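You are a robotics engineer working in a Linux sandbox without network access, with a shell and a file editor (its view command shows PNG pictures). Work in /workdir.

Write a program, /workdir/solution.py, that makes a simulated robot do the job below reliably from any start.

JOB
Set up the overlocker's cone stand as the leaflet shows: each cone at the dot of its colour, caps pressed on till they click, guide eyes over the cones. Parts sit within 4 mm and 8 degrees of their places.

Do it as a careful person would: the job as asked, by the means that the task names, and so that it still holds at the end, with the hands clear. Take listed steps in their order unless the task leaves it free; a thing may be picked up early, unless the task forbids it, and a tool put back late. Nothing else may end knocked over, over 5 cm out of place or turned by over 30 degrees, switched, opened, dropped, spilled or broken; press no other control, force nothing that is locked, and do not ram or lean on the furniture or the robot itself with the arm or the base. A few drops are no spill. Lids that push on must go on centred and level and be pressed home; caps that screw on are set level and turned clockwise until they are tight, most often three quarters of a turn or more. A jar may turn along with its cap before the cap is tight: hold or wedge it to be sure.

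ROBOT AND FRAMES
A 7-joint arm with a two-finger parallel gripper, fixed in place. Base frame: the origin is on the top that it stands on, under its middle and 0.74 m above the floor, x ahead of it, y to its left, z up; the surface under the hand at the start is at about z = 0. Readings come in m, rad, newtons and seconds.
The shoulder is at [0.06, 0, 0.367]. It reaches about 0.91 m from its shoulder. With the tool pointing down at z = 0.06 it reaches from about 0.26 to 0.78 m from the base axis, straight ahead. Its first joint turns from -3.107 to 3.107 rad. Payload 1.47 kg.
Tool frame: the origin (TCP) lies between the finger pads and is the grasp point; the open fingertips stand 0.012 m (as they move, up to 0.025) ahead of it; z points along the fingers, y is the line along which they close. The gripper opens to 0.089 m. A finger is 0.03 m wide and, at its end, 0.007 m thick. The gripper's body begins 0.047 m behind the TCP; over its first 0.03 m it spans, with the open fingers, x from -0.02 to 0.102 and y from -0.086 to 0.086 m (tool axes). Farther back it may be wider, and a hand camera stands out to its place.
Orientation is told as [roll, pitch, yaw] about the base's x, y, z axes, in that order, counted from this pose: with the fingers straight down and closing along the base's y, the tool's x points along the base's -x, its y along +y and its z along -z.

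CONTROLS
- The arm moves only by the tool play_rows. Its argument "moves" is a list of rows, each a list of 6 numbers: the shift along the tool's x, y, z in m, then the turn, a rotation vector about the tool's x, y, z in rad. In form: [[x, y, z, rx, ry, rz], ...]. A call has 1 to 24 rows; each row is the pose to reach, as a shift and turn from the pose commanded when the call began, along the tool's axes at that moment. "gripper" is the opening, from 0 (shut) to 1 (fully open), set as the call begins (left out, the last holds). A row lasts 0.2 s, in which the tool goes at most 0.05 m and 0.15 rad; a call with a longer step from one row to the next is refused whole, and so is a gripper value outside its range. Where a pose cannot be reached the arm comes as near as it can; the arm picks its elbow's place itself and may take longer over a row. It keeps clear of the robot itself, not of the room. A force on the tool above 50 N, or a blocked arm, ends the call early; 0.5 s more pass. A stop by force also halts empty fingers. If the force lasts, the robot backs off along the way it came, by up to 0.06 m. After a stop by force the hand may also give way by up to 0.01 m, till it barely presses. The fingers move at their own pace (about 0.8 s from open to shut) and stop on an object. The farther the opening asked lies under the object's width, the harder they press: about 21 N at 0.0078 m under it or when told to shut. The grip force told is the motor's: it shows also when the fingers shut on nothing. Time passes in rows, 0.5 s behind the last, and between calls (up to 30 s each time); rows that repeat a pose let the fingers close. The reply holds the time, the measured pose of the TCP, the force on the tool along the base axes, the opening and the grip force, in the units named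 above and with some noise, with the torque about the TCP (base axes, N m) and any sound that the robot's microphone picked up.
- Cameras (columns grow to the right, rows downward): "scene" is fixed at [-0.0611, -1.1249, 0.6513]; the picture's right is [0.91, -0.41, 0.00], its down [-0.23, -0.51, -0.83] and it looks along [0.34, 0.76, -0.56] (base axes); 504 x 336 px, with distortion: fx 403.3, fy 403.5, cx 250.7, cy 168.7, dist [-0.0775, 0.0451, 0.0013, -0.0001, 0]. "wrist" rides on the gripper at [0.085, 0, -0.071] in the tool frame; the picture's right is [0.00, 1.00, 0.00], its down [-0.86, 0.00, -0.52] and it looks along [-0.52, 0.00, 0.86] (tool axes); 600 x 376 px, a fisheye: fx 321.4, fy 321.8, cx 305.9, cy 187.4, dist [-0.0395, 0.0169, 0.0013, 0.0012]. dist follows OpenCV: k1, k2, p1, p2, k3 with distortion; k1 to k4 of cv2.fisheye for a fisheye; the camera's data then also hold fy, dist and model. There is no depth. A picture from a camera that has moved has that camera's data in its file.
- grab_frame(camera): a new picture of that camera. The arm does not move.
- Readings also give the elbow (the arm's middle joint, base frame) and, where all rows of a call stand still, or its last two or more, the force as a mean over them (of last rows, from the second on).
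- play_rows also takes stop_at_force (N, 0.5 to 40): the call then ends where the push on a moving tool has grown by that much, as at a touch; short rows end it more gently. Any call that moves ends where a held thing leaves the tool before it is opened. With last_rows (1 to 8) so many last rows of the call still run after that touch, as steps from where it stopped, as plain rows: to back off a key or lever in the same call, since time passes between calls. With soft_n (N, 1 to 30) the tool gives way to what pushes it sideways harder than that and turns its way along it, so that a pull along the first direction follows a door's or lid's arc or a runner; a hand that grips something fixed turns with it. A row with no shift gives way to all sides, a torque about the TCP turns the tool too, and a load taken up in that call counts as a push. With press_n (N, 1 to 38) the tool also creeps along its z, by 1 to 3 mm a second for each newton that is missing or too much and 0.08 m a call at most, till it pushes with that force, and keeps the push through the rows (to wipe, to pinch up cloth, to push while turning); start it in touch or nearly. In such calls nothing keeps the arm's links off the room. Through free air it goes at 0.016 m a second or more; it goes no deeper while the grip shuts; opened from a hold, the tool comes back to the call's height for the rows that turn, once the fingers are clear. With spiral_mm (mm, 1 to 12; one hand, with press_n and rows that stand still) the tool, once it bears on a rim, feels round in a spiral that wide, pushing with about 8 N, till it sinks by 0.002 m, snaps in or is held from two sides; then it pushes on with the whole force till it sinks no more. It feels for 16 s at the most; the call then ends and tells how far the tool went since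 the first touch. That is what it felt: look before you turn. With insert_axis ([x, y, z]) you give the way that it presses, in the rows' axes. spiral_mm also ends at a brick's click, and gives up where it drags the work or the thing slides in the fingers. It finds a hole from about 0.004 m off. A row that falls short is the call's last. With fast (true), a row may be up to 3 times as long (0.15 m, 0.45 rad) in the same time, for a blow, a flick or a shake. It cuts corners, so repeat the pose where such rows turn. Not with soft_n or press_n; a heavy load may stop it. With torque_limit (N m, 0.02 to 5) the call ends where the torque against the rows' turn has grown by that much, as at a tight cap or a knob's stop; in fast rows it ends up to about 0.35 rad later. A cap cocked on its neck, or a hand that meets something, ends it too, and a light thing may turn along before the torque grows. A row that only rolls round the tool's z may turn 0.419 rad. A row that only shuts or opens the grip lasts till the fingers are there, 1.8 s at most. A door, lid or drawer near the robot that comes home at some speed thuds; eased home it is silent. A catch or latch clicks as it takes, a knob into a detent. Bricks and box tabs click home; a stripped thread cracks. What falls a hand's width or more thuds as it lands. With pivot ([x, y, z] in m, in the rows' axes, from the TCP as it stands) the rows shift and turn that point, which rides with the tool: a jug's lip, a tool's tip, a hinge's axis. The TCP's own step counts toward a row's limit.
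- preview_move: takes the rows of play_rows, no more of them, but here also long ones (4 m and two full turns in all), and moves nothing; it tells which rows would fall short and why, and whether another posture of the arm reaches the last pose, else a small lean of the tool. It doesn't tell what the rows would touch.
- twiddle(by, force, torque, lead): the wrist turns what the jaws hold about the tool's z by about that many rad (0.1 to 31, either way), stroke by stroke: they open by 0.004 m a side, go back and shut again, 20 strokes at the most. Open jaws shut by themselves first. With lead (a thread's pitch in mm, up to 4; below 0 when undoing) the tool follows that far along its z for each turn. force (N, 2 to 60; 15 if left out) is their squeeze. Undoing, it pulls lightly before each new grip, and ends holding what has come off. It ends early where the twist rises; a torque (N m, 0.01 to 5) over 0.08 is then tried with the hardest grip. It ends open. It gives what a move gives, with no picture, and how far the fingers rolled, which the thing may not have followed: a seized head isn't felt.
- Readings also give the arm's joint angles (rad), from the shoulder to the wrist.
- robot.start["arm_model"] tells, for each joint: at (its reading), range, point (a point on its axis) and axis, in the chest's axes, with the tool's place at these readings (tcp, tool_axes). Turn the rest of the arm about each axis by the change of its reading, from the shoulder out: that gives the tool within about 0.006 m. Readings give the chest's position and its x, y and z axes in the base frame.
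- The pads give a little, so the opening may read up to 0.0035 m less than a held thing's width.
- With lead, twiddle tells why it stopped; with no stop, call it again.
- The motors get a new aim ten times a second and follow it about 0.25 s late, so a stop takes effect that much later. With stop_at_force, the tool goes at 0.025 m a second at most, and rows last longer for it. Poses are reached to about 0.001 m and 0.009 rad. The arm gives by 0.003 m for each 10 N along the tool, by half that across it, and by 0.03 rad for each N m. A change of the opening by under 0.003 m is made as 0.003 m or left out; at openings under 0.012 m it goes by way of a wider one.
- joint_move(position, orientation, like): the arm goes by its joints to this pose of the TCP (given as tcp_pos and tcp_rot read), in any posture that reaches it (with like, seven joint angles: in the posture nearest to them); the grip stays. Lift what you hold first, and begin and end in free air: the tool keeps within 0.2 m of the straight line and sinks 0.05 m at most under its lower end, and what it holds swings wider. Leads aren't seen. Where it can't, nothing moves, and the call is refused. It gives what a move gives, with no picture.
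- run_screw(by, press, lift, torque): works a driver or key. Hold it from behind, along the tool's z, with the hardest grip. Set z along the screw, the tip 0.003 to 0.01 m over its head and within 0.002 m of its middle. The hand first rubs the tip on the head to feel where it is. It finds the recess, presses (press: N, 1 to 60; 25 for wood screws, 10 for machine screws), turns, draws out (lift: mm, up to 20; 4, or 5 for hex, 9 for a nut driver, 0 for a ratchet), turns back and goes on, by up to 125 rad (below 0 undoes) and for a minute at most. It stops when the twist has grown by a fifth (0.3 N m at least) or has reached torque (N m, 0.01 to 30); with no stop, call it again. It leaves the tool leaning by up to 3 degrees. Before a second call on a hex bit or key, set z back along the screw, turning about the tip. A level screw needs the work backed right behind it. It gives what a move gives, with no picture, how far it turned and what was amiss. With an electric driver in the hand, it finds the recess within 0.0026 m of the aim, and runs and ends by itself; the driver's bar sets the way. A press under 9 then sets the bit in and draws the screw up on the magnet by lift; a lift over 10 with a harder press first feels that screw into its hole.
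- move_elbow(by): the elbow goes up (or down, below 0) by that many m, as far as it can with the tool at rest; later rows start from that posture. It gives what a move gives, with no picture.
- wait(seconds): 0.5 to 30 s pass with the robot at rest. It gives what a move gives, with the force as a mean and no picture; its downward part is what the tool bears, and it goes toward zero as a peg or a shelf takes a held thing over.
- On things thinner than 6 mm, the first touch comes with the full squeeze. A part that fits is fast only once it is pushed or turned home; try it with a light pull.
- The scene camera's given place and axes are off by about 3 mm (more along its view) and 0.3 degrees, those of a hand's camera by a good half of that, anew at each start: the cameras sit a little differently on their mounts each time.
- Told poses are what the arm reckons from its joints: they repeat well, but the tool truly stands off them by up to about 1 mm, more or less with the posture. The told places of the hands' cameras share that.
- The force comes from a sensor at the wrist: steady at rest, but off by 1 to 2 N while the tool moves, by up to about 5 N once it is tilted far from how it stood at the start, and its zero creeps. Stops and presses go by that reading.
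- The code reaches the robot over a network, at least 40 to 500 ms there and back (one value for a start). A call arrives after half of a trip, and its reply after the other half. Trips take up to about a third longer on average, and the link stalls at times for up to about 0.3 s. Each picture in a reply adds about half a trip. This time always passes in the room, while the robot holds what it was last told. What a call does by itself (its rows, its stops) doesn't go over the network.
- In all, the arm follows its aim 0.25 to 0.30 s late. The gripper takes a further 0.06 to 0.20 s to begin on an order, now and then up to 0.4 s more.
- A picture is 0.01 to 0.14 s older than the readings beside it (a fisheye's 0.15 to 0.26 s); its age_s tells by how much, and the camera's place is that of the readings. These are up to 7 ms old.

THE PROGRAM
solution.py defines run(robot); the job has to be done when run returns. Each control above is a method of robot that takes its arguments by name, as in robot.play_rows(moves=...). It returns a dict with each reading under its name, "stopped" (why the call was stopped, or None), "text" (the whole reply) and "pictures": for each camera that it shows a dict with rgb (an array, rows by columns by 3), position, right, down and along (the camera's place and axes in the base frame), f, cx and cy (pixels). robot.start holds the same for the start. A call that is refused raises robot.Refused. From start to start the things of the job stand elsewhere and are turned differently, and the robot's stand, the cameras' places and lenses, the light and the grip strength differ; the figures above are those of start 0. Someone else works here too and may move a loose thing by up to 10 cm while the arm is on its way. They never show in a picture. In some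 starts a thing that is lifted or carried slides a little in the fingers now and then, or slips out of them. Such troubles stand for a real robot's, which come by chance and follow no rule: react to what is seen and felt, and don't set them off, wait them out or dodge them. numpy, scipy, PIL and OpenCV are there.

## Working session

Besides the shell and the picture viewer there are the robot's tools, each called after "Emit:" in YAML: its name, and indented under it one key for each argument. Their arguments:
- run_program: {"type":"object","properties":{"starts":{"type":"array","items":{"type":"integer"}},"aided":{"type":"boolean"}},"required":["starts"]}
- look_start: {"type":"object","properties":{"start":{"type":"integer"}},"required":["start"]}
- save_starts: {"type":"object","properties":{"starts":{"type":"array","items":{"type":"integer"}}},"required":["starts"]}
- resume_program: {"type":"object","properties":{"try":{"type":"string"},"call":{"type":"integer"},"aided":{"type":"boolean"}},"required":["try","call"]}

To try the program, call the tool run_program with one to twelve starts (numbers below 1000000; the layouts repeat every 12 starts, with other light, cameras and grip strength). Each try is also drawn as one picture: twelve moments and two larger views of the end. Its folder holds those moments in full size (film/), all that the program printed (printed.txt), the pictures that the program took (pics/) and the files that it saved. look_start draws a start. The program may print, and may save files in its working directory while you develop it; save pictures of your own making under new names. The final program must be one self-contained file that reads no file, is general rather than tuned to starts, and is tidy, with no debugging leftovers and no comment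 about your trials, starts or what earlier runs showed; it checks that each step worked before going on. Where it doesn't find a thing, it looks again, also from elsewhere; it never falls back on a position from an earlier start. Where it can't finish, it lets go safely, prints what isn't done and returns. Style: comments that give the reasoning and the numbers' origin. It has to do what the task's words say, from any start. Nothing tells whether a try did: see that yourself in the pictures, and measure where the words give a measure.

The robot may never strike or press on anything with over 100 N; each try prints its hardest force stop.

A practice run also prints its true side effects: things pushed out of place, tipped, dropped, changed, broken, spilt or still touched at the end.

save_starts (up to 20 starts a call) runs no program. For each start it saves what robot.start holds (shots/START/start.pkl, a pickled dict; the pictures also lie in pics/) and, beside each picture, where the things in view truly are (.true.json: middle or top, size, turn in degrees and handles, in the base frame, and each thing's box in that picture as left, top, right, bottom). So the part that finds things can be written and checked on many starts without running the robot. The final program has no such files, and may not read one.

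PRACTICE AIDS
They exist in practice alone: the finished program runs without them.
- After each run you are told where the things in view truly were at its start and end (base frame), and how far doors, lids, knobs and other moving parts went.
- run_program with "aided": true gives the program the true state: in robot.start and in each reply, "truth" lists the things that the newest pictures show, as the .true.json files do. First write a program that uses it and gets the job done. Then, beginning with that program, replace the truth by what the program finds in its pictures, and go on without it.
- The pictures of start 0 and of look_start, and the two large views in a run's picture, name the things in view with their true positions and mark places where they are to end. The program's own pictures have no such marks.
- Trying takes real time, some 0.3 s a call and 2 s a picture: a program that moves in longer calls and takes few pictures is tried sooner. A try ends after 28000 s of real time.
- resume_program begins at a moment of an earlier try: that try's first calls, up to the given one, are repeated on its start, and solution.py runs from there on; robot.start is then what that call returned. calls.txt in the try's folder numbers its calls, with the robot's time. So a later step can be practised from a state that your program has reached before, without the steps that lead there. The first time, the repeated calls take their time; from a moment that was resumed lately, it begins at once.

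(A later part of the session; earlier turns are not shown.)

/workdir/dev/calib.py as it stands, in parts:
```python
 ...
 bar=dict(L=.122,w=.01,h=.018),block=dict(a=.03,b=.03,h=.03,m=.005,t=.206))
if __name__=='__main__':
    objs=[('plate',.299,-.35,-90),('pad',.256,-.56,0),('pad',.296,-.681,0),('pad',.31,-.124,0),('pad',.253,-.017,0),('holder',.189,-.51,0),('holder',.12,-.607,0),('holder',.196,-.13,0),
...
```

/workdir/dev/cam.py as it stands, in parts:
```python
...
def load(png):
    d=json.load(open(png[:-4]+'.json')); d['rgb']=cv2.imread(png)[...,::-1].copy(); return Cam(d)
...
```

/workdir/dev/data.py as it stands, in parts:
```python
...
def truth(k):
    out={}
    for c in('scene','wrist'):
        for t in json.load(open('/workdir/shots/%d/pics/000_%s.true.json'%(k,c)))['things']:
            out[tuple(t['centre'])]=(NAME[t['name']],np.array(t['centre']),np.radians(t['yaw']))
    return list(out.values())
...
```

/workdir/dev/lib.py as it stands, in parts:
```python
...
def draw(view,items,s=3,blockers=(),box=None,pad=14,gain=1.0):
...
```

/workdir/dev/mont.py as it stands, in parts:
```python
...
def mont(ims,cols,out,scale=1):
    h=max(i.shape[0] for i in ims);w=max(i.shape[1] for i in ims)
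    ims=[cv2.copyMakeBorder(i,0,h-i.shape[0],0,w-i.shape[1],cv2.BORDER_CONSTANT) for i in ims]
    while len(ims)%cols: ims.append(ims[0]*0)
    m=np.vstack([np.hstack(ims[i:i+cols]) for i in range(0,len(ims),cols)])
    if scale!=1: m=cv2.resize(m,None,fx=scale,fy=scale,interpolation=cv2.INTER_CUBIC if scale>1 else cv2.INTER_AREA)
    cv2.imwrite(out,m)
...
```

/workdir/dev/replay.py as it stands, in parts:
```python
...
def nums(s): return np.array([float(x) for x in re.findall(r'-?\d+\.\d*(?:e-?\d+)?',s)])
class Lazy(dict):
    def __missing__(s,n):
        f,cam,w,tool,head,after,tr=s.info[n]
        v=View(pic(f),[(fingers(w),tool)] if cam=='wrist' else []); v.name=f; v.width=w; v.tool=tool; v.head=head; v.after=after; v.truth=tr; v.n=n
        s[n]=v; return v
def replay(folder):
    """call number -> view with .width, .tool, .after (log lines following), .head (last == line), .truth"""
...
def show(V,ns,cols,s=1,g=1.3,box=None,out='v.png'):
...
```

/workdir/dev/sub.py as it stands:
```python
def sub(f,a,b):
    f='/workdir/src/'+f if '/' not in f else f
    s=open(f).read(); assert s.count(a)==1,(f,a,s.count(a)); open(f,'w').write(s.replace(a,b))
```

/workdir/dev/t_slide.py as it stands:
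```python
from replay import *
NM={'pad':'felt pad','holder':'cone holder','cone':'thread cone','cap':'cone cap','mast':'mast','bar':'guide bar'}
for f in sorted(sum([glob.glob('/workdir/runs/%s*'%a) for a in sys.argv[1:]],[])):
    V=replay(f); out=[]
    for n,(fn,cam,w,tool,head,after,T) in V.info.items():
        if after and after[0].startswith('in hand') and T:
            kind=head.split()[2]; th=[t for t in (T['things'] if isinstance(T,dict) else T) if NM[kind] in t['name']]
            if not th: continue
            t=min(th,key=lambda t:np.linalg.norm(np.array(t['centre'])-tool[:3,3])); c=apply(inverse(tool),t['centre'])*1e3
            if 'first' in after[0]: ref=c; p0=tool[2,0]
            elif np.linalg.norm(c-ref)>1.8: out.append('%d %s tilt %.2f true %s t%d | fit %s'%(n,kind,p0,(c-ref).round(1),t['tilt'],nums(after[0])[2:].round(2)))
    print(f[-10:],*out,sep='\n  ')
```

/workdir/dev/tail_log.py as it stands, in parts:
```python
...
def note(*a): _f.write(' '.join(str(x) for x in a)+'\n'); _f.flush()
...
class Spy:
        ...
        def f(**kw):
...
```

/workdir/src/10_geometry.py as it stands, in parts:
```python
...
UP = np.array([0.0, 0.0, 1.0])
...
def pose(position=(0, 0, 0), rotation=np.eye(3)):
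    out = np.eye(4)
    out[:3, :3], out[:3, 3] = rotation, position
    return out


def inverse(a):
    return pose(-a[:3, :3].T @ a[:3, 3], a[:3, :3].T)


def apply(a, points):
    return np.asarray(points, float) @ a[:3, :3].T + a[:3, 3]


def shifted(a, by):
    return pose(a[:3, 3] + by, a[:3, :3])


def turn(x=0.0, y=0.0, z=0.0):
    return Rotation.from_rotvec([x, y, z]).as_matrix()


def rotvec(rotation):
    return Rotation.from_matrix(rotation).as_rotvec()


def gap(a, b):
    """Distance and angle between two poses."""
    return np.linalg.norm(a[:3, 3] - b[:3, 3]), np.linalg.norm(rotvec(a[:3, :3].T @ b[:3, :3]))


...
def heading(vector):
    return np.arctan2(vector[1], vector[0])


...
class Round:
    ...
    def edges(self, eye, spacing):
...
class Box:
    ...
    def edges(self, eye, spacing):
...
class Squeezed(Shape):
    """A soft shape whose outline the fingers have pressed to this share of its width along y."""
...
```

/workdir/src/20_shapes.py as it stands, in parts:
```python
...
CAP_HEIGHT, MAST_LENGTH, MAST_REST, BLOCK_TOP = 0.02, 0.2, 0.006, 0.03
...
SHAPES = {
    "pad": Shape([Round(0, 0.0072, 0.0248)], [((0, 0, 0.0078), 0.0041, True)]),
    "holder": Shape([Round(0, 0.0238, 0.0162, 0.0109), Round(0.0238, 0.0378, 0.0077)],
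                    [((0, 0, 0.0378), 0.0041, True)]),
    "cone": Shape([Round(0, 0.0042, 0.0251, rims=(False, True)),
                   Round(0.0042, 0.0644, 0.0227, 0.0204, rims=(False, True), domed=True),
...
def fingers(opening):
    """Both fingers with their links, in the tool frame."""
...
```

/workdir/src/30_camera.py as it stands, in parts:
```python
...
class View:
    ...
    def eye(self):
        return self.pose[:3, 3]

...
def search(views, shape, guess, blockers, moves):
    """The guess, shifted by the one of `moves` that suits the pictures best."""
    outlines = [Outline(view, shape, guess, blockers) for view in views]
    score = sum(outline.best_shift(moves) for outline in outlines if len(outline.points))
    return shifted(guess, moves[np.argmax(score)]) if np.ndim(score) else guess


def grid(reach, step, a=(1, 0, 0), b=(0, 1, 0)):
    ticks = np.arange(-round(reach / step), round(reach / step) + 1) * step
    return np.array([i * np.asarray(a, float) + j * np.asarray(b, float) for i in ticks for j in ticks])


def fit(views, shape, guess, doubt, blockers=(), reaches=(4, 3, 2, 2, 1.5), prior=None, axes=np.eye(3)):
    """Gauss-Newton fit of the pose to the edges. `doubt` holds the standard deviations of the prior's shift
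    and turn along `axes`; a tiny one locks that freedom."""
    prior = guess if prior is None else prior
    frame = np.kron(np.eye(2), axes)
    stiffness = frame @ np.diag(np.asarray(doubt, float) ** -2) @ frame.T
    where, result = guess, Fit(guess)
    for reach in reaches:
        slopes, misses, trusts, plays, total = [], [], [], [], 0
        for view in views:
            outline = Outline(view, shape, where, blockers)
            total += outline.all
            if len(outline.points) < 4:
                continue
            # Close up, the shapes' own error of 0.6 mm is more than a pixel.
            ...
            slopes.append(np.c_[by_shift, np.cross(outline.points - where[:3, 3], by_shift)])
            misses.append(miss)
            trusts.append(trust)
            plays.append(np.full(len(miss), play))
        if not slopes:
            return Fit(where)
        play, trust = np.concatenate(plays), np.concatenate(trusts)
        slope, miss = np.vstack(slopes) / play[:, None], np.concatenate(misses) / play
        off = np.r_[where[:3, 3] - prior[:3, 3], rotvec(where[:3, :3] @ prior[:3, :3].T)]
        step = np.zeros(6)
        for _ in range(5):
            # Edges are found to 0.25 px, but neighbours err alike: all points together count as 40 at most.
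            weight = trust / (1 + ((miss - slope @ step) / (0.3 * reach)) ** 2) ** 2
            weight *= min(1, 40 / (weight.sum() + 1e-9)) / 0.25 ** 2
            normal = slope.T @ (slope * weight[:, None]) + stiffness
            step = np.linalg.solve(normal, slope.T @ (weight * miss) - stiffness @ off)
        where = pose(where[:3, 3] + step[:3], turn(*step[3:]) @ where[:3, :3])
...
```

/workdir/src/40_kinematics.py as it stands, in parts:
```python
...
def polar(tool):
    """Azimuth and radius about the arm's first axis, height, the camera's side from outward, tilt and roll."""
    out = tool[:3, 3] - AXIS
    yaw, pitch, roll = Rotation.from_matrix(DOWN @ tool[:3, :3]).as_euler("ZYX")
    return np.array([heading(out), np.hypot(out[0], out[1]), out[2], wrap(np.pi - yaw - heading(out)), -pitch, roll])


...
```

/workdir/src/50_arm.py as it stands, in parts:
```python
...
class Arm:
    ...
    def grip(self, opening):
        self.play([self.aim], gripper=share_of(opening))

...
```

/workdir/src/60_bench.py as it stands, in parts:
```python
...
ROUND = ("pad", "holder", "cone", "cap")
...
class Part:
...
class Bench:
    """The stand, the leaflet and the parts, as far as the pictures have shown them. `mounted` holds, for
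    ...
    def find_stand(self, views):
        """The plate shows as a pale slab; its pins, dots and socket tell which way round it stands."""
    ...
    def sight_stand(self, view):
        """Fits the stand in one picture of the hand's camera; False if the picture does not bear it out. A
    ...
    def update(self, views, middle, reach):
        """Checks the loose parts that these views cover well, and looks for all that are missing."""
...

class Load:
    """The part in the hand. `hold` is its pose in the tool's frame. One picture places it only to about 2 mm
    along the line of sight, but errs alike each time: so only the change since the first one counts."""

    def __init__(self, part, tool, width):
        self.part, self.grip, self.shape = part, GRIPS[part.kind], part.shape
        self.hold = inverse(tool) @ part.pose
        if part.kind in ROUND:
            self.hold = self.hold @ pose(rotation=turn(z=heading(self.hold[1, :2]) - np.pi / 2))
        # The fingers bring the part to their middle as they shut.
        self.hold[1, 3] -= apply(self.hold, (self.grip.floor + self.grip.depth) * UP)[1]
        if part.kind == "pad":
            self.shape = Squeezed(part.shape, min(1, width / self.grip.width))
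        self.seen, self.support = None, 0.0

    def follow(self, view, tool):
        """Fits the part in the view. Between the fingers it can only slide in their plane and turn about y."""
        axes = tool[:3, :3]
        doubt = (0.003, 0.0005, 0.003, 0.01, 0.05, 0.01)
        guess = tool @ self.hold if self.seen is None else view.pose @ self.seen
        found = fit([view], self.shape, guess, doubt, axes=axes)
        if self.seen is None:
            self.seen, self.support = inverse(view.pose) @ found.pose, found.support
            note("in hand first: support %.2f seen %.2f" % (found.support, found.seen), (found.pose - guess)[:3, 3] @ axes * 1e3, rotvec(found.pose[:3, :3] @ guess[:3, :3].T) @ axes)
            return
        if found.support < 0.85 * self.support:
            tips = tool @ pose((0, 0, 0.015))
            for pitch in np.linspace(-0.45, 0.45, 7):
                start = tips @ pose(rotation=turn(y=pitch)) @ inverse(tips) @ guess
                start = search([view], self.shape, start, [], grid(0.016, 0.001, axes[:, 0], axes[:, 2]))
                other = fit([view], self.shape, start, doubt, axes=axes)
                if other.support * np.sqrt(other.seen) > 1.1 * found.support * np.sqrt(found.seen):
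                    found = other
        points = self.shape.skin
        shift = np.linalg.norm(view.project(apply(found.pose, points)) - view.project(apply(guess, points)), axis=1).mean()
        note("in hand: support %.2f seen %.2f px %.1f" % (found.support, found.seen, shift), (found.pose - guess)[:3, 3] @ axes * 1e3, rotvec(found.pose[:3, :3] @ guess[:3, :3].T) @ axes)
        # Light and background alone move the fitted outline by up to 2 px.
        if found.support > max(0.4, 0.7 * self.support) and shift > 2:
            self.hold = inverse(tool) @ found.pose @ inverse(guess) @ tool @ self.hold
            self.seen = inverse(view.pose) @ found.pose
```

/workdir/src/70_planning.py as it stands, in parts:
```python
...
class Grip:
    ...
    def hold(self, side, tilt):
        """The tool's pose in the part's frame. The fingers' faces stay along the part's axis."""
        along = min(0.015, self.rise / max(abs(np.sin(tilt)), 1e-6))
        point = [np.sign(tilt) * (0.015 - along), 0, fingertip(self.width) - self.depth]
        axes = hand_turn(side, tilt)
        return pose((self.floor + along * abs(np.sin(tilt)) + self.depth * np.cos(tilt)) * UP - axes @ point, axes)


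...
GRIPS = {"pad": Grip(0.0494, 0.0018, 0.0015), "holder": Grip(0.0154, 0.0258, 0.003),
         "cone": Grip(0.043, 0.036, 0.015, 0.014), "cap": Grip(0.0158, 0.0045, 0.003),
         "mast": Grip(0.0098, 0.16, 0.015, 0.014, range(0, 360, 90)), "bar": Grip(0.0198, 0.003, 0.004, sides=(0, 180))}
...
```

```bash
cd /workdir && cp -r src dev/src_run009 && cd dev && python3 t_slide.py 009; python3 - <<'E'
from replay import *
V=replay('009_start3')
ns=[n for n,i in V.info.items() if i[5] and i[5][0].startswith('in hand') and 'mast' in i[4]][:2]
V2=replay('009_start2')
ns2=[n for n,i in V2.info.items() if i[5] and i[5][0].startswith('in hand') and ('mast' in i[4] or 'bar' in i[4])][:4]
print(ns,ns2)
W={n:V[n] for n in ns}; W.update({n:V2[n] for n in ns2})
show(W,list(W),3,0.8)
E
```

```text
009_start1
009_start2
  286 cap tilt -0.34 true [-133.4  -54.9  191.1] t0 | fit [ 0.6  -0.05  0.24  0.11 -0.    0.    0.  ]
  333 cap tilt -0.48 true [-84.1 -10.   87.3] t0 | fit [ 0.7  -0.62  0.21  0.66  0.   -0.01 -0.  ]
  402 bar tilt -0.00 true [ 0.2 -0.4  6.5] t0 | fit [ 5.7  -1.69  0.04  4.73 -0.01 -0.   -0.  ]
  405 bar tilt -0.00 true [ 0.5 -0.4  5.6] t1 | fit [ 0.5   0.2   0.16 -0.08 -0.01  0.    0.  ]
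  417 bar tilt -0.00 true [ 0.5 -0.5  5.6] t1 | fit [ 0.3   0.1   0.1   0.   -0.01  0.    0.  ]
  429 bar tilt -0.00 true [ 0.1 -1.   6.4] t1 | fit [ 0.3  -0.11  0.08  0.09 -0.   -0.   -0.  ]
009_start3
  436 cap tilt -0.20 true [-113.9 -103.   159.8] t0 | fit [ 1.4  -0.58 -0.33 -0.24 -0.   -0.03  0.  ]
  483 cap tilt -0.48 true [-37.7 -35.9  62.7] t0 | fit [ 1.1  -1.72  0.34  1.56 -0.   -0.03  0.  ]
  539 mast tilt 0.36 true [1.8 0.8 0.4] t13 | fit [64.1  83.67  0.22  7.96 -0.    0.44  0.01]
[528, 533] [379, 385, 398, 402]
```

View /workdir/dev/v.png

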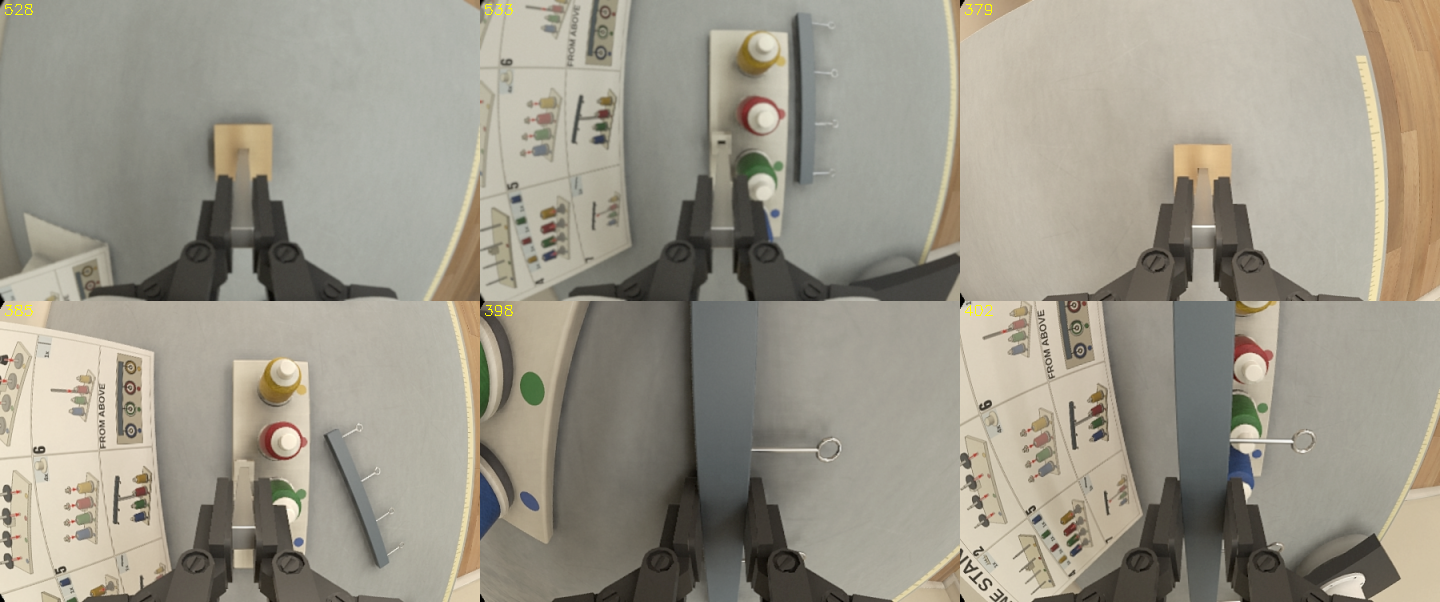

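```bash
cd /workdir/dev && cat > t_hand.py <<'E'
from replay import *
NM={'pad':'felt pad','holder':'cone holder','cone':'thread cone','cap':'cone cap','mast':'mast','bar':'guide bar'}
def pairs(folder):
    V=replay(folder); first=None; out=[]
    L=open('/workdir/runs/%s/log.txt'%folder).read().split('\n')
    for n,(fn,cam,w,tool,head,after,T) in V.info.items():
        if after and after[0].startswith('in hand'):
            if 'first' in after[0]: out.append([head.split()[2],head,n])
            else: out[-1].append(n)
    return V,out
def truepose(v,kind,near):
    T=v.truth['things'] if isinstance(v.truth,dict) else v.truth or []
    th=[t for t in T if NM[kind] in t['name']]
    return min(th,key=lambda t:np.linalg.norm(np.array(t['centre'])-near)) if th else None
if __name__=='__main__':
    V,P=pairs('009_start2'); kind,head,*ns=P[-1]
    ims=[]
    for n in ns[:3]:
        v=V[n]; t=truepose(v,kind,v.tool[:3,3]); print(n,t['centre'],t['yaw'],t['tilt'],apply(inverse(v.tool),t['centre']))
        g=pose(np.array(t['centre'])-0.009*UP,turn(z=np.radians(t['yaw'])))
        best=max((fit([v],SHAPES[kind],g@pose(rotation=turn(z=a)),(0.003,0.0005,0.003,0.01,0.05,0.01),axes=v.tool[:3,:3]) for a in (0,np.pi/2,np.pi,-np.pi/2)),key=lambda f:f.support*f.seen)
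        print(best.support,(inverse(v.tool)@best.pose)[:3,3],np.sqrt(np.diag(best.spread)))
        ims.append(draw(v,[(SHAPES[kind],best.pose)],2)[:560,380:980])
    mont(ims,3,'v.png')
E
python3 t_hand.py
```

```text
398 [0.38, -0.182, 0.009] -19.0 0 [-0.0006  0.0211  0.0191]
0.25443786982248523 [-0.0013  0.0209  0.0283] [0.0004 0.0002 0.0002 0.0025 0.0071 0.0035]
402 [0.541, -0.096, 0.236] -46.0 0 [-0.0004  0.0207  0.0256]
0.3283582089552239 [-0.001   0.0206  0.0344] [0.0002 0.0002 0.0001 0.0037 0.0039 0.002 ]
405 [0.542, -0.097, 0.242] -46.0 1 [-0.0001  0.0206  0.0247]
0.3333333333333333 [-0.0014  0.0209  0.0341] [0.0002 0.0002 0.0001 0.0031 0.004  0.0019]
```

View /workdir/dev/v.png

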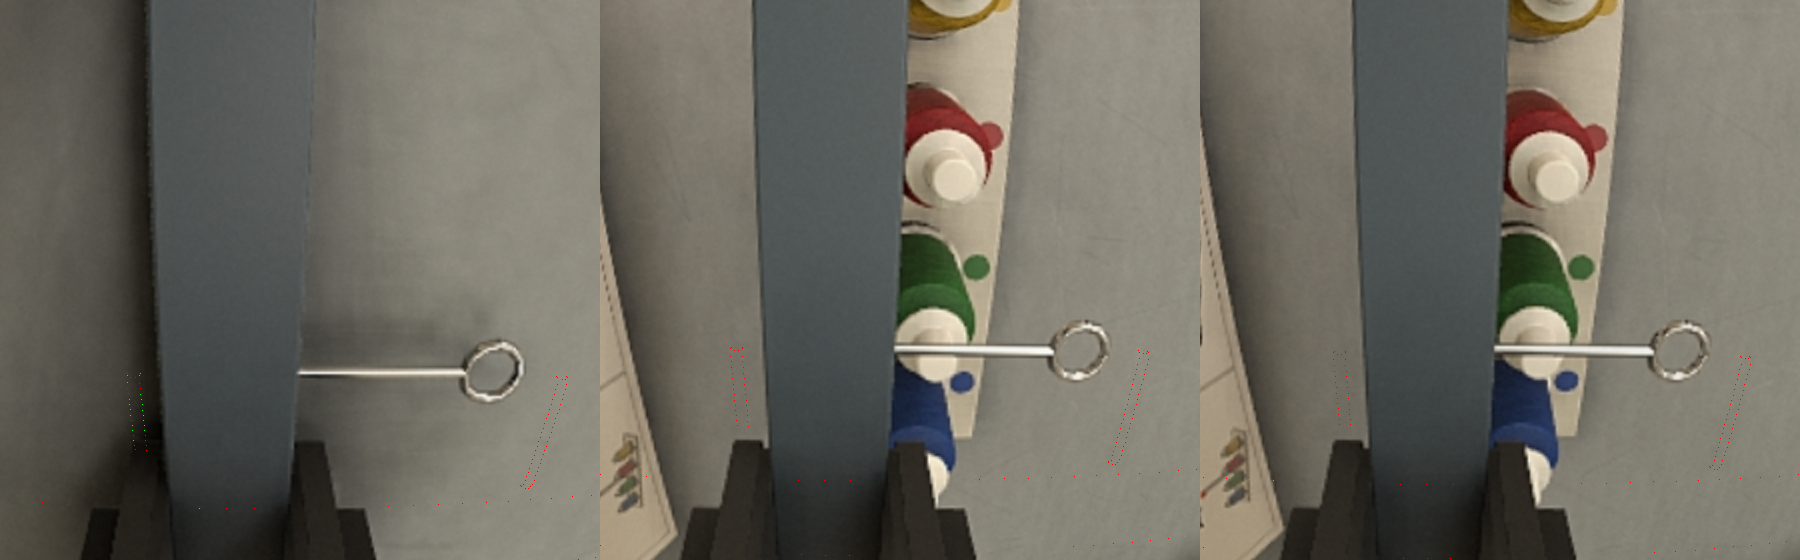

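```bash
cd /workdir/dev && python3 - <<'E'
from sub import sub
sub('30_camera.py','''def fit(views, shape, guess, doubt, blockers=(), reaches=(4, 3, 2, 2, 1.5), prior=None, axes=np.eye(3)):
    """Gauss-Newton fit of the pose to the edges. `doubt` holds the standard deviations of the prior's shift
    and turn along `axes`; a tiny one locks that freedom."""
    prior = guess if prior is None else prior
    frame = np.kron(np.eye(2), axes)
    stiffness = frame @ np.diag(np.asarray(doubt, float) ** -2) @ frame.T
''','''def fit(views, shape, guess, doubt, blockers=(), reaches=(4, 3, 2, 2, 1.5), axes=np.eye(3), pivot=(0, 0, 0)):
    """Gauss-Newton fit of the pose to the edges. `doubt` holds the standard deviations of the guess, as the
    shift of the shape's point `pivot` and the turn, both along `axes`; a tiny one locks that freedom."""
    frame = np.kron(np.eye(2), axes)
    frame[3:, :3] = np.cross(np.eye(3), guess[:3, :3] @ pivot) @ axes
    stiffness = frame @ np.diag(np.asarray(doubt, float) ** -2) @ frame.T
''')
sub('30_camera.py','''off = np.r_[where[:3, 3] - prior[:3, 3], rotvec(where[:3, :3] @ prior[:3, :3].T)]''','''off = np.r_[where[:3, 3] - guess[:3, 3], rotvec(where[:3, :3] @ guess[:3, :3].T)]''')
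s=open('/workdir/src/60_bench.py').read()
i=s.index('class Load:')
s=s[:i]+'''class Load:
    """The part in the hand. `hold` is its pose in the tool's frame. One picture places it only to about 2 mm
    along the line of sight, but errs alike each time: so only the change since the first one counts."""

    def __init__(self, part, tool, width, pinch):
        self.part, self.grip, self.shape, self.pinch = part, GRIPS[part.kind], part.shape, pinch
        self.hold = inverse(tool) @ part.pose
        if part.kind in ROUND:
            self.hold = self.hold @ pose(rotation=turn(z=heading(self.hold[1, :2]) - np.pi / 2))
        # The fingers bring the part to their middle as they shut.
        self.hold[1, 3] -= apply(self.hold, pinch)[1]
        if part.kind == "pad":
            self.shape = Squeezed(part.shape, min(1, width / self.grip.width))
        self.seen, self.support = None, 0.0

    def follow(self, view, tool, blockers):
        """Fits the part in the view, and corrects the hold if it has slid."""
        axes = tool[:3, :3]

        def fitted(start, play):
            # Between the fingers a part can only move in their plane and turn about y.
            doubt = (play, 0.0004, play, 0.008, 15 * play, 0.008)
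            return fit([view], self.shape, start, doubt, blockers, axes=axes, pivot=self.pinch)

        if self.seen is None:
            found = fitted(tool @ self.hold, 0.0015)
            self.seen, self.support = inverse(view.pose) @ found.pose, found.support
            note("in hand first: support %.2f seen %.2f" % (found.support, found.seen), (found.pose - tool @ self.hold)[:3, 3] @ axes * 1e3, rotvec(found.pose[:3, :3] @ (tool @ self.hold)[:3, :3].T) @ axes)
            return
        # Most likely it has stayed, or has slid straight down or along the fingers.
        guess = view.pose @ self.seen
        slides = np.vstack([np.outer(np.arange(0, 0.016, 0.0004), way) for way in (-UP, axes[:, 2])])
        moved = search([view], self.shape, guess, blockers, slides)
        stayed, found = fitted(guess, 0.0003), fitted(moved, 0.0003)
        if gap(moved, guess)[0] < 0.002 or found.support <= stayed.support:
            moved, found = guess, stayed
        # Only a poor match calls for a wider search, and only a match like the first one is then believed.
        if found.support < 0.75 * self.support:
            pinch = guess @ pose(self.pinch)
            for pitch in np.linspace(-0.4, 0.4, 9):
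                start = pose(pinch[:3, 3], turn(*pitch * axes[:, 1]) @ pinch[:3, :3]) @ pose(-self.pinch)
                other = fitted(search([view], self.shape, start, blockers, grid(0.01, 0.001, axes[:, 0], axes[:, 2])), 0.002)
                if other.support > max(0.9 * self.support, found.support) and other.seen > 0.7 * stayed.seen:
                    moved, found = other.pose, other
        note("in hand: support %.2f stay %.2f ref %.2f" % (found.support, stayed.support, self.support), (moved - guess)[:3, 3] @ axes * 1e3, rotvec(moved[:3, :3] @ guess[:3, :3].T) @ axes)
        self.hold = inverse(tool) @ moved @ inverse(guess) @ tool @ self.hold
        self.seen = inverse(view.pose) @ moved


'''
open('/workdir/src/60_bench.py','w').write(s)
E
cat > t_hand.py <<'E'
from replay import *
def pairs(folder):
    V=replay(folder); out=[]
    for n,(fn,cam,w,tool,head,after,T) in V.info.items():
        if after and after[0].startswith('in hand'):
            if 'first' in after[0]: out.append([head.split()[2],head,n])
            else: out[-1].append(n)
    return V,out
def mkload(kind,head,v):
    p=nums(head)[:3]; t=polar(v.tool); best=None; g=GRIPS[kind]
    for side in ((0,np.pi) if kind=='bar' else (0,)):
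        w=v.tool@inverse(g.hold(side,t[4])); w=pose(w[:3,3],turn(z=heading(w[:3,0]))); 
        L=Load(Part(kind,w),v.tool,v.width,(g.floor+g.depth)*UP)
        bl=[(SHAPES['block'],shifted(w,-MAST_REST*UP))] if kind=='mast' else []
        L.follow(v,v.tool,bl)
        if best is None or L.support>best.support: best=L
    return best
if __name__=='__main__':
  import copy
  for folder in sys.argv[1:]:
    V,P=pairs(folder)
    for kind,head,*ns in P:
        if len(ns)<2: continue
        L0=mkload(kind,head,V[ns[0]]); v=V[ns[1]]; res=[]
        for name,D in (('none',np.eye(4)),('down6',pose(-0.006*UP)),('down12',pose(-0.012*UP)),('z4',pose(0.004*v.tool[:3,2])),('x4',pose(0.004*v.tool[:3,0])),('rot',None)):
            L=copy.copy(L0); T=v.tool
            if D is None:
                c=apply(T@L.hold,L.pinch); D=pose(c-0.003*UP,turn(*0.15*T[:3,1]))@pose(-c)
            L.hold=inverse(T)@inverse(D)@T@L.hold; L.seen=inverse(v.pose)@inverse(D)@v.pose@L.seen
            L.follow(v,T,[]); e=(T@L.hold-T@L0.hold)[:3,3]*1e3
            res.append('%s %.1f/%.1f'%(name,np.hypot(*e[:2]),e[2]))
        print('%-6s t%.1f ref %.2f'%(kind,polar(v.tool)[4],L0.support),' | '.join(res),flush=True)
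E
(python3 t_hand.py 009_start2 > o1.txt 2>&1 & python3 t_hand.py 009_start3 > o2.txt 2>&1; wait); cat o1.txt o2.txt
```

```text
pad    t0.0 ref 0.84 none 0.0/0.0 | down6 0.0/-0.4 | down12 0.0/-0.4 | z4 0.0/-0.4 | x4 1.0/0.7 | rot 0.2/3.0
pad    t-0.0 ref 0.77 none 0.0/-0.0 | down6 0.0/-0.0 | down12 0.0/-0.0 | z4 0.0/-0.0 | x4 4.0/-4.0 | rot 0.2/3.0
pad    t-0.0 ref 0.73 none 0.0/0.0 | down6 0.0/0.0 | down12 0.0/0.0 | z4 0.0/0.0 | x4 4.0/-3.6 | rot 0.2/3.0
pad    t0.2 ref 0.82 none 0.0/0.0 | down6 0.0/-0.4 | down12 0.0/-0.4 | z4 0.1/-0.4 | x4 0.7/0.0 | rot 1.1/0.3
holder t0.3 ref 0.54 none 0.0/-0.0 | down6 1.6/1.5 | down12 0.0/2.4 | z4 1.4/3.8 | x4 3.8/1.4 | rot 3.4/3.2
holder t0.0 ref 0.44 none 0.0/-0.0 | down6 0.0/6.0 | down12 0.0/5.2 | z4 0.0/4.0 | x4 4.0/0.0 | rot 3.4/-3.1
holder t-0.0 ref 0.97 none 0.0/-0.0 | down6 0.0/-0.0 | down12 0.0/-0.0 | z4 0.0/0.0 | x4 0.1/-0.2 | rot 0.1/-0.4
holder t0.6 ref 0.72 none 0.0/0.0 | down6 0.0/0.0 | down12 0.0/0.0 | z4 2.4/3.2 | x4 1.1/2.1 | rot 3.4/3.3
cone   t-0.2 ref 0.66 none 0.0/-2.8 | down6 0.0/6.0 | down12 0.0/4.0 | z4 0.8/3.9 | x4 3.9/-0.8 | rot 2.4/2.7
cone   t-0.5 ref 0.73 none 0.0/0.0 | down6 0.0/6.0 | down12 0.0/7.6 | z4 1.9/3.5 | x4 0.6/-7.2 | rot 0.4/5.3
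cone   t-0.0 ref 0.69 none 0.0/0.0 | down6 0.0/2.0 | down12 0.0/2.4 | z4 0.0/2.0 | x4 4.0/-0.0 | rot 7.0/3.5
cone   t-0.0 ref 0.71 none 0.0/0.0 | down6 0.0/2.4 | down12 0.0/2.4 | z4 0.0/4.0 | x4 4.0/-0.0 | rot 7.0/-2.5
cap    t0.3 ref 0.65 none 0.0/0.0 | down6 2.0/0.4 | down12 5.0/-1.9 | z4 1.4/3.8 | x4 4.8/-1.6 | rot 4.3/-2.4
cap    t0.7 ref 0.71 none 0.0/0.0 | down6 0.0/2.4 | down12 0.0/2.4 | z4 2.4/3.2 | x4 3.2/2.4 | rot 0.2/3.0
cap    t0.5 ref 0.62 none 0.0/0.0 | down6 0.0/2.8 | down12 0.0/2.8 | z4 1.9/3.5 | x4 3.5/1.9 | rot 0.2/3.0
cap    t0.2 ref 0.92 none 0.0/0.0 | down6 0.0/0.0 | down12 0.0/0.0 | z4 0.0/0.0 | x4 5.0/-4.7 | rot 0.2/3.0
mast   t-0.5 ref 1.00 none 3.5/-6.3 | down6 1.5/3.2 | down12 0.0/-0.4 | z4 3.5/-6.3 | x4 3.5/-14.5 | rot 21.5/-2.6
bar    t-0.0 ref 0.78 none 0.0/-3.6 | down6 0.0/-3.6 | down12 0.0/-3.6 | z4 0.0/-3.6 | x4 4.0/-10.8 | rot 0.0/3.0
pad    t0.2 ref 0.79 none 0.0/0.0 | down6 0.0/0.0 | down12 0.0/0.0 | z4 0.8/3.9 | x4 3.9/-3.6 | rot 1.9/-1.7
pad    t0.0 ref 0.85 none 0.0/0.0 | down6 0.0/-0.4 | down12 0.0/-0.4 | z4 0.0/-0.4 | x4 4.0/0.0 | rot 0.2/-1.8
pad    t-0.2 ref 0.68 none 0.0/0.0 | down6 0.0/-0.4 | down12 0.0/-0.4 | z4 0.1/-0.4 | x4 3.1/-5.1 | rot 0.2/3.0
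pad    t0.3 ref 0.76 none 0.0/0.0 | down6 3.0/-2.3 | down12 0.0/0.0 | z4 0.0/0.0 | x4 3.8/-2.6 | rot 0.7/-0.3
holder t0.5 ref 0.85 none 0.0/-0.0 | down6 0.0/-0.0 | down12 0.0/-0.0 | z4 0.0/-0.0 | x4 3.5/-1.7 | rot 0.2/-0.2
holder t0.7 ref 0.81 none 0.0/-0.0 | down6 0.0/-0.0 | down12 0.0/-0.0 | z4 0.0/-0.0 | x4 3.2/-0.8 | rot 3.4/-0.3
holder t0.0 ref 0.87 none 0.0/-0.0 | down6 0.1/0.0 | down12 0.0/-0.0 | z4 0.0/0.4 | x4 0.4/-0.7 | rot 0.5/-0.9
holder t-0.0 ref 0.85 none 0.0/0.0 | down6 0.0/0.0 | down12 0.0/-0.0 | z4 0.0/0.0 | x4 4.0/-4.4 | rot 0.2/-0.4
cone   t-0.0 ref 0.84 none 0.0/0.0 | down6 0.0/0.0 | down12 0.0/0.0 | z4 0.0/-0.0 | x4 4.0/-2.8 | rot 2.2/0.6
cone   t-0.4 ref 0.85 none 0.0/0.0 | down6 0.0/-0.4 | down12 0.0/-0.4 | z4 0.0/0.0 | x4 2.8/-4.0 | rot 0.6/0.4
cone   t-0.0 ref 0.83 none 0.0/-0.0 | down6 0.0/0.0 | down12 0.0/0.0 | z4 0.0/-0.0 | x4 4.0/-2.8 | rot 1.8/0.8
cone   t-0.0 ref 0.88 none 0.0/0.0 | down6 0.0/0.0 | down12 0.1/0.0 | z4 0.0/0.0 | x4 4.0/-2.8 | rot 1.9/0.4
cap    t0.2 ref 0.76 none 0.0/-0.0 | down6 0.0/0.8 | down12 0.0/0.8 | z4 0.2/0.8 | x4 9.5/7.7 | rot 0.2/3.0
cap    t0.7 ref 0.76 none 0.0/-0.0 | down6 0.0/0.8 | down12 0.0/0.8 | z4 0.7/1.0 | x4 6.6/-2.0 | rot 0.2/3.0
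cap    t0.5 ref 0.67 none 0.0/0.0 | down6 4.0/-1.4 | down12 0.0/0.4 | z4 0.2/0.4 | x4 3.5/-1.3 | rot 0.2/3.0
cap    t0.7 ref 0.80 none 0.0/0.0 | down6 0.0/0.4 | down12 0.0/0.4 | z4 0.2/0.3 | x4 3.2/-0.4 | rot 0.2/3.0
mast   t-0.3 ref 0.93 none 0.0/0.0 | down6 0.0/0.0 | down12 0.0/0.0 | z4 1.4/-2.6 | x4 3.8/-5.4 | rot 22.5/-2.8
```

```bash
cd /workdir/dev && cat >> replay.py <<'E'
def mounted(V,folder):
    """bench with the camera's seat from the survey views; applies it to all wrist views on access"""
    f='/workdir/dev/cache/%s.pkl'%folder; os.makedirs('/workdir/dev/cache',exist_ok=True)
    b=Bench()
    if os.path.exists(f): b.mount,b.stand,b.doubt=pickle.load(open(f,'rb'))
    else:
        ns=[n for n,i in V.info.items() if i[4]=='']
        b.find_stand([V[n] for n in ns[:2]])
        for n in ns[2:8]: b.sight_stand(V[n])
        pickle.dump((b.mount,b.stand,b.doubt),open(f,'wb'))
    V.clear(); V.mount=b.mount; return b
E
python3 - <<'E'
from sub import sub
sub('/workdir/dev/replay.py',"        s[n]=v; return v","        if cam=='wrist' and hasattr(s,'mount'): v.pose=v.told@s.mount\n        s[n]=v; return v")
sub('/workdir/dev/t_hand.py',"    V=replay(folder); out=[]","    V=replay(folder); out=[]; mounted(V,folder)")
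E
(python3 t_hand.py 009_start2 > o1.txt 2>&1 & python3 t_hand.py 009_start3 > o2.txt 2>&1; wait); cat o1.txt o2.txt
```

```text
pad    t0.0 ref 0.84 none 0.0/0.0 | down6 0.0/-0.4 | down12 0.0/-0.4 | z4 0.0/-0.4 | x4 0.5/-1.1 | rot 0.2/3.0
pad    t-0.0 ref 0.77 none 0.0/0.0 | down6 0.0/0.0 | down12 0.1/0.4 | z4 0.0/-0.0 | x4 4.0/-3.6 | rot 0.2/0.6
pad    t-0.0 ref 0.69 none 0.0/0.0 | down6 0.0/0.0 | down12 0.0/0.4 | z4 0.0/-0.0 | x4 4.0/-3.6 | rot 0.2/3.0
pad    t0.2 ref 0.81 none 0.0/0.0 | down6 0.0/-0.4 | down12 0.0/-0.4 | z4 0.8/-0.1 | x4 0.9/0.0 | rot 0.2/-0.6
holder t0.3 ref 0.96 none 0.0/0.0 | down6 0.0/0.0 | down12 0.0/-0.0 | z4 0.0/-0.0 | x4 0.1/0.2 | rot 0.2/0.3
holder t0.0 ref 0.96 none 0.0/-0.0 | down6 0.0/1.6 | down12 0.0/1.6 | z4 0.0/1.6 | x4 0.2/1.7 | rot 0.4/0.8
holder t-0.0 ref 0.96 none 0.0/0.0 | down6 0.0/0.0 | down12 0.0/0.0 | z4 0.0/-0.0 | x4 0.1/-0.4 | rot 0.2/-0.6
holder t0.6 ref 0.71 none 0.0/0.0 | down6 0.0/0.0 | down12 0.0/0.4 | z4 2.4/3.2 | x4 3.2/2.4 | rot 3.4/0.5
cone   t-0.2 ref 0.92 none 0.0/-0.0 | down6 0.9/1.3 | down12 2.0/2.2 | z4 0.1/0.4 | x4 3.4/-3.1 | rot 6.5/1.2
cone   t-0.5 ref 0.97 none 0.0/0.0 | down6 0.0/0.0 | down12 0.0/-0.0 | z4 0.0/0.0 | x4 0.1/0.0 | rot 0.1/0.1
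cone   t-0.0 ref 0.94 none 0.0/0.0 | down6 0.0/0.0 | down12 0.0/0.0 | z4 0.0/0.0 | x4 4.0/-2.4 | rot 1.7/-0.6
cone   t-0.0 ref 0.91 none 0.0/0.0 | down6 0.0/0.0 | down12 0.1/0.0 | z4 0.0/0.0 | x4 4.0/-2.4 | rot 2.1/0.9
cap    t0.3 ref 0.98 none 0.0/0.0 | down6 0.0/0.0 | down12 0.0/0.0 | z4 0.0/0.0 | x4 0.3/-0.2 | rot 0.2/3.0
cap    t0.7 ref 0.96 none 0.0/-0.0 | down6 0.0/-0.0 | down12 0.0/0.4 | z4 0.2/0.3 | x4 3.2/-0.8 | rot 0.2/3.0
cap    t0.5 ref 0.91 none 0.0/-0.0 | down6 0.0/0.0 | down12 0.0/-0.0 | z4 0.0/-0.0 | x4 3.5/-1.7 | rot 0.2/3.0
cap    t0.2 ref 0.93 none 0.0/-0.0 | down6 1.4/-1.1 | down12 0.0/-0.0 | z4 0.0/-0.0 | x4 3.9/-2.8 | rot 0.2/3.0
mast   t-0.5 ref 0.78 none 0.0/0.0 | down6 0.0/-0.4 | down12 0.0/-0.4 | z4 1.9/-4.1 | x4 3.5/-7.9 | rot 69.5/4.7
bar    t-0.0 ref 0.77 none 0.0/-5.2 | down6 0.0/-5.2 | down12 0.0/-3.6 | z4 0.0/-5.2 | x4 4.0/-8.4 | rot 0.0/3.0
pad    t0.2 ref 0.84 none 0.0/0.0 | down6 0.0/0.0 | down12 0.0/0.0 | z4 0.8/0.7 | x4 3.9/-3.6 | rot 0.2/3.0
pad    t0.0 ref 0.87 none 0.0/-0.0 | down6 0.0/-0.4 | down12 0.0/-0.4 | z4 0.0/-0.4 | x4 4.0/0.0 | rot 0.2/3.0
pad    t-0.2 ref 0.78 none 0.0/0.0 | down6 0.0/-0.8 | down12 0.0/-0.8 | z4 0.1/-0.4 | x4 1.5/-3.0 | rot 1.4/-2.7
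pad    t0.3 ref 0.76 none 0.0/0.0 | down6 0.0/-0.0 | down12 0.0/-0.0 | z4 0.1/-0.4 | x4 3.8/-2.6 | rot 1.4/-0.9
holder t0.5 ref 0.83 none 0.0/-0.0 | down6 0.0/-0.0 | down12 0.0/-0.0 | z4 0.0/0.0 | x4 3.5/-1.7 | rot 0.1/-0.1
holder t0.7 ref 0.80 none 0.0/0.0 | down6 0.0/0.0 | down12 0.0/0.0 | z4 0.2/-0.3 | x4 3.2/-0.8 | rot 3.4/0.1
holder t0.0 ref 0.89 none 0.0/-0.0 | down6 0.1/0.0 | down12 0.1/0.0 | z4 0.0/-0.0 | x4 0.3/-0.6 | rot 0.2/-0.3
holder t-0.0 ref 0.86 none 0.0/0.0 | down6 0.0/0.0 | down12 0.1/0.0 | z4 0.0/0.0 | x4 0.4/-0.8 | rot 0.3/-0.6
cone   t-0.0 ref 0.85 none 0.0/-0.0 | down6 0.0/0.0 | down12 0.0/0.0 | z4 0.0/-0.0 | x4 4.0/-2.4 | rot 1.9/0.5
cone   t-0.4 ref 0.81 none 0.0/0.0 | down6 0.0/-0.4 | down12 0.0/-0.4 | z4 0.0/0.0 | x4 2.8/-4.0 | rot 0.6/0.5
cone   t-0.0 ref 0.83 none 0.0/-0.0 | down6 0.0/0.0 | down12 0.0/0.0 | z4 0.0/-0.0 | x4 4.0/-2.8 | rot 9.4/3.3
cone   t-0.0 ref 0.85 none 0.0/0.0 | down6 0.0/0.0 | down12 0.1/0.0 | z4 0.0/0.0 | x4 4.0/-2.4 | rot 7.0/-2.5
cap    t0.2 ref 0.79 none 0.0/-0.0 | down6 0.0/0.4 | down12 0.0/0.4 | z4 0.8/1.1 | x4 2.3/-0.5 | rot 0.2/3.0
cap    t0.7 ref 0.73 none 0.0/-0.0 | down6 0.0/0.4 | down12 0.0/0.4 | z4 0.2/0.3 | x4 3.2/-0.8 | rot 1.7/1.1
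cap    t0.5 ref 0.76 none 0.0/0.0 | down6 0.0/0.0 | down12 0.0/0.0 | z4 0.2/0.4 | x4 3.5/-1.3 | rot 0.2/3.0
cap    t0.7 ref 0.79 none 0.0/0.0 | down6 0.0/0.4 | down12 0.0/0.4 | z4 0.5/0.6 | x4 3.2/-0.4 | rot 0.2/3.0
mast   t-0.3 ref 1.00 none 0.0/0.0 | down6 1.4/2.2 | down12 2.7/4.5 | z4 1.4/-2.2 | x4 3.8/-5.4 | rot 99.3/36.6
```

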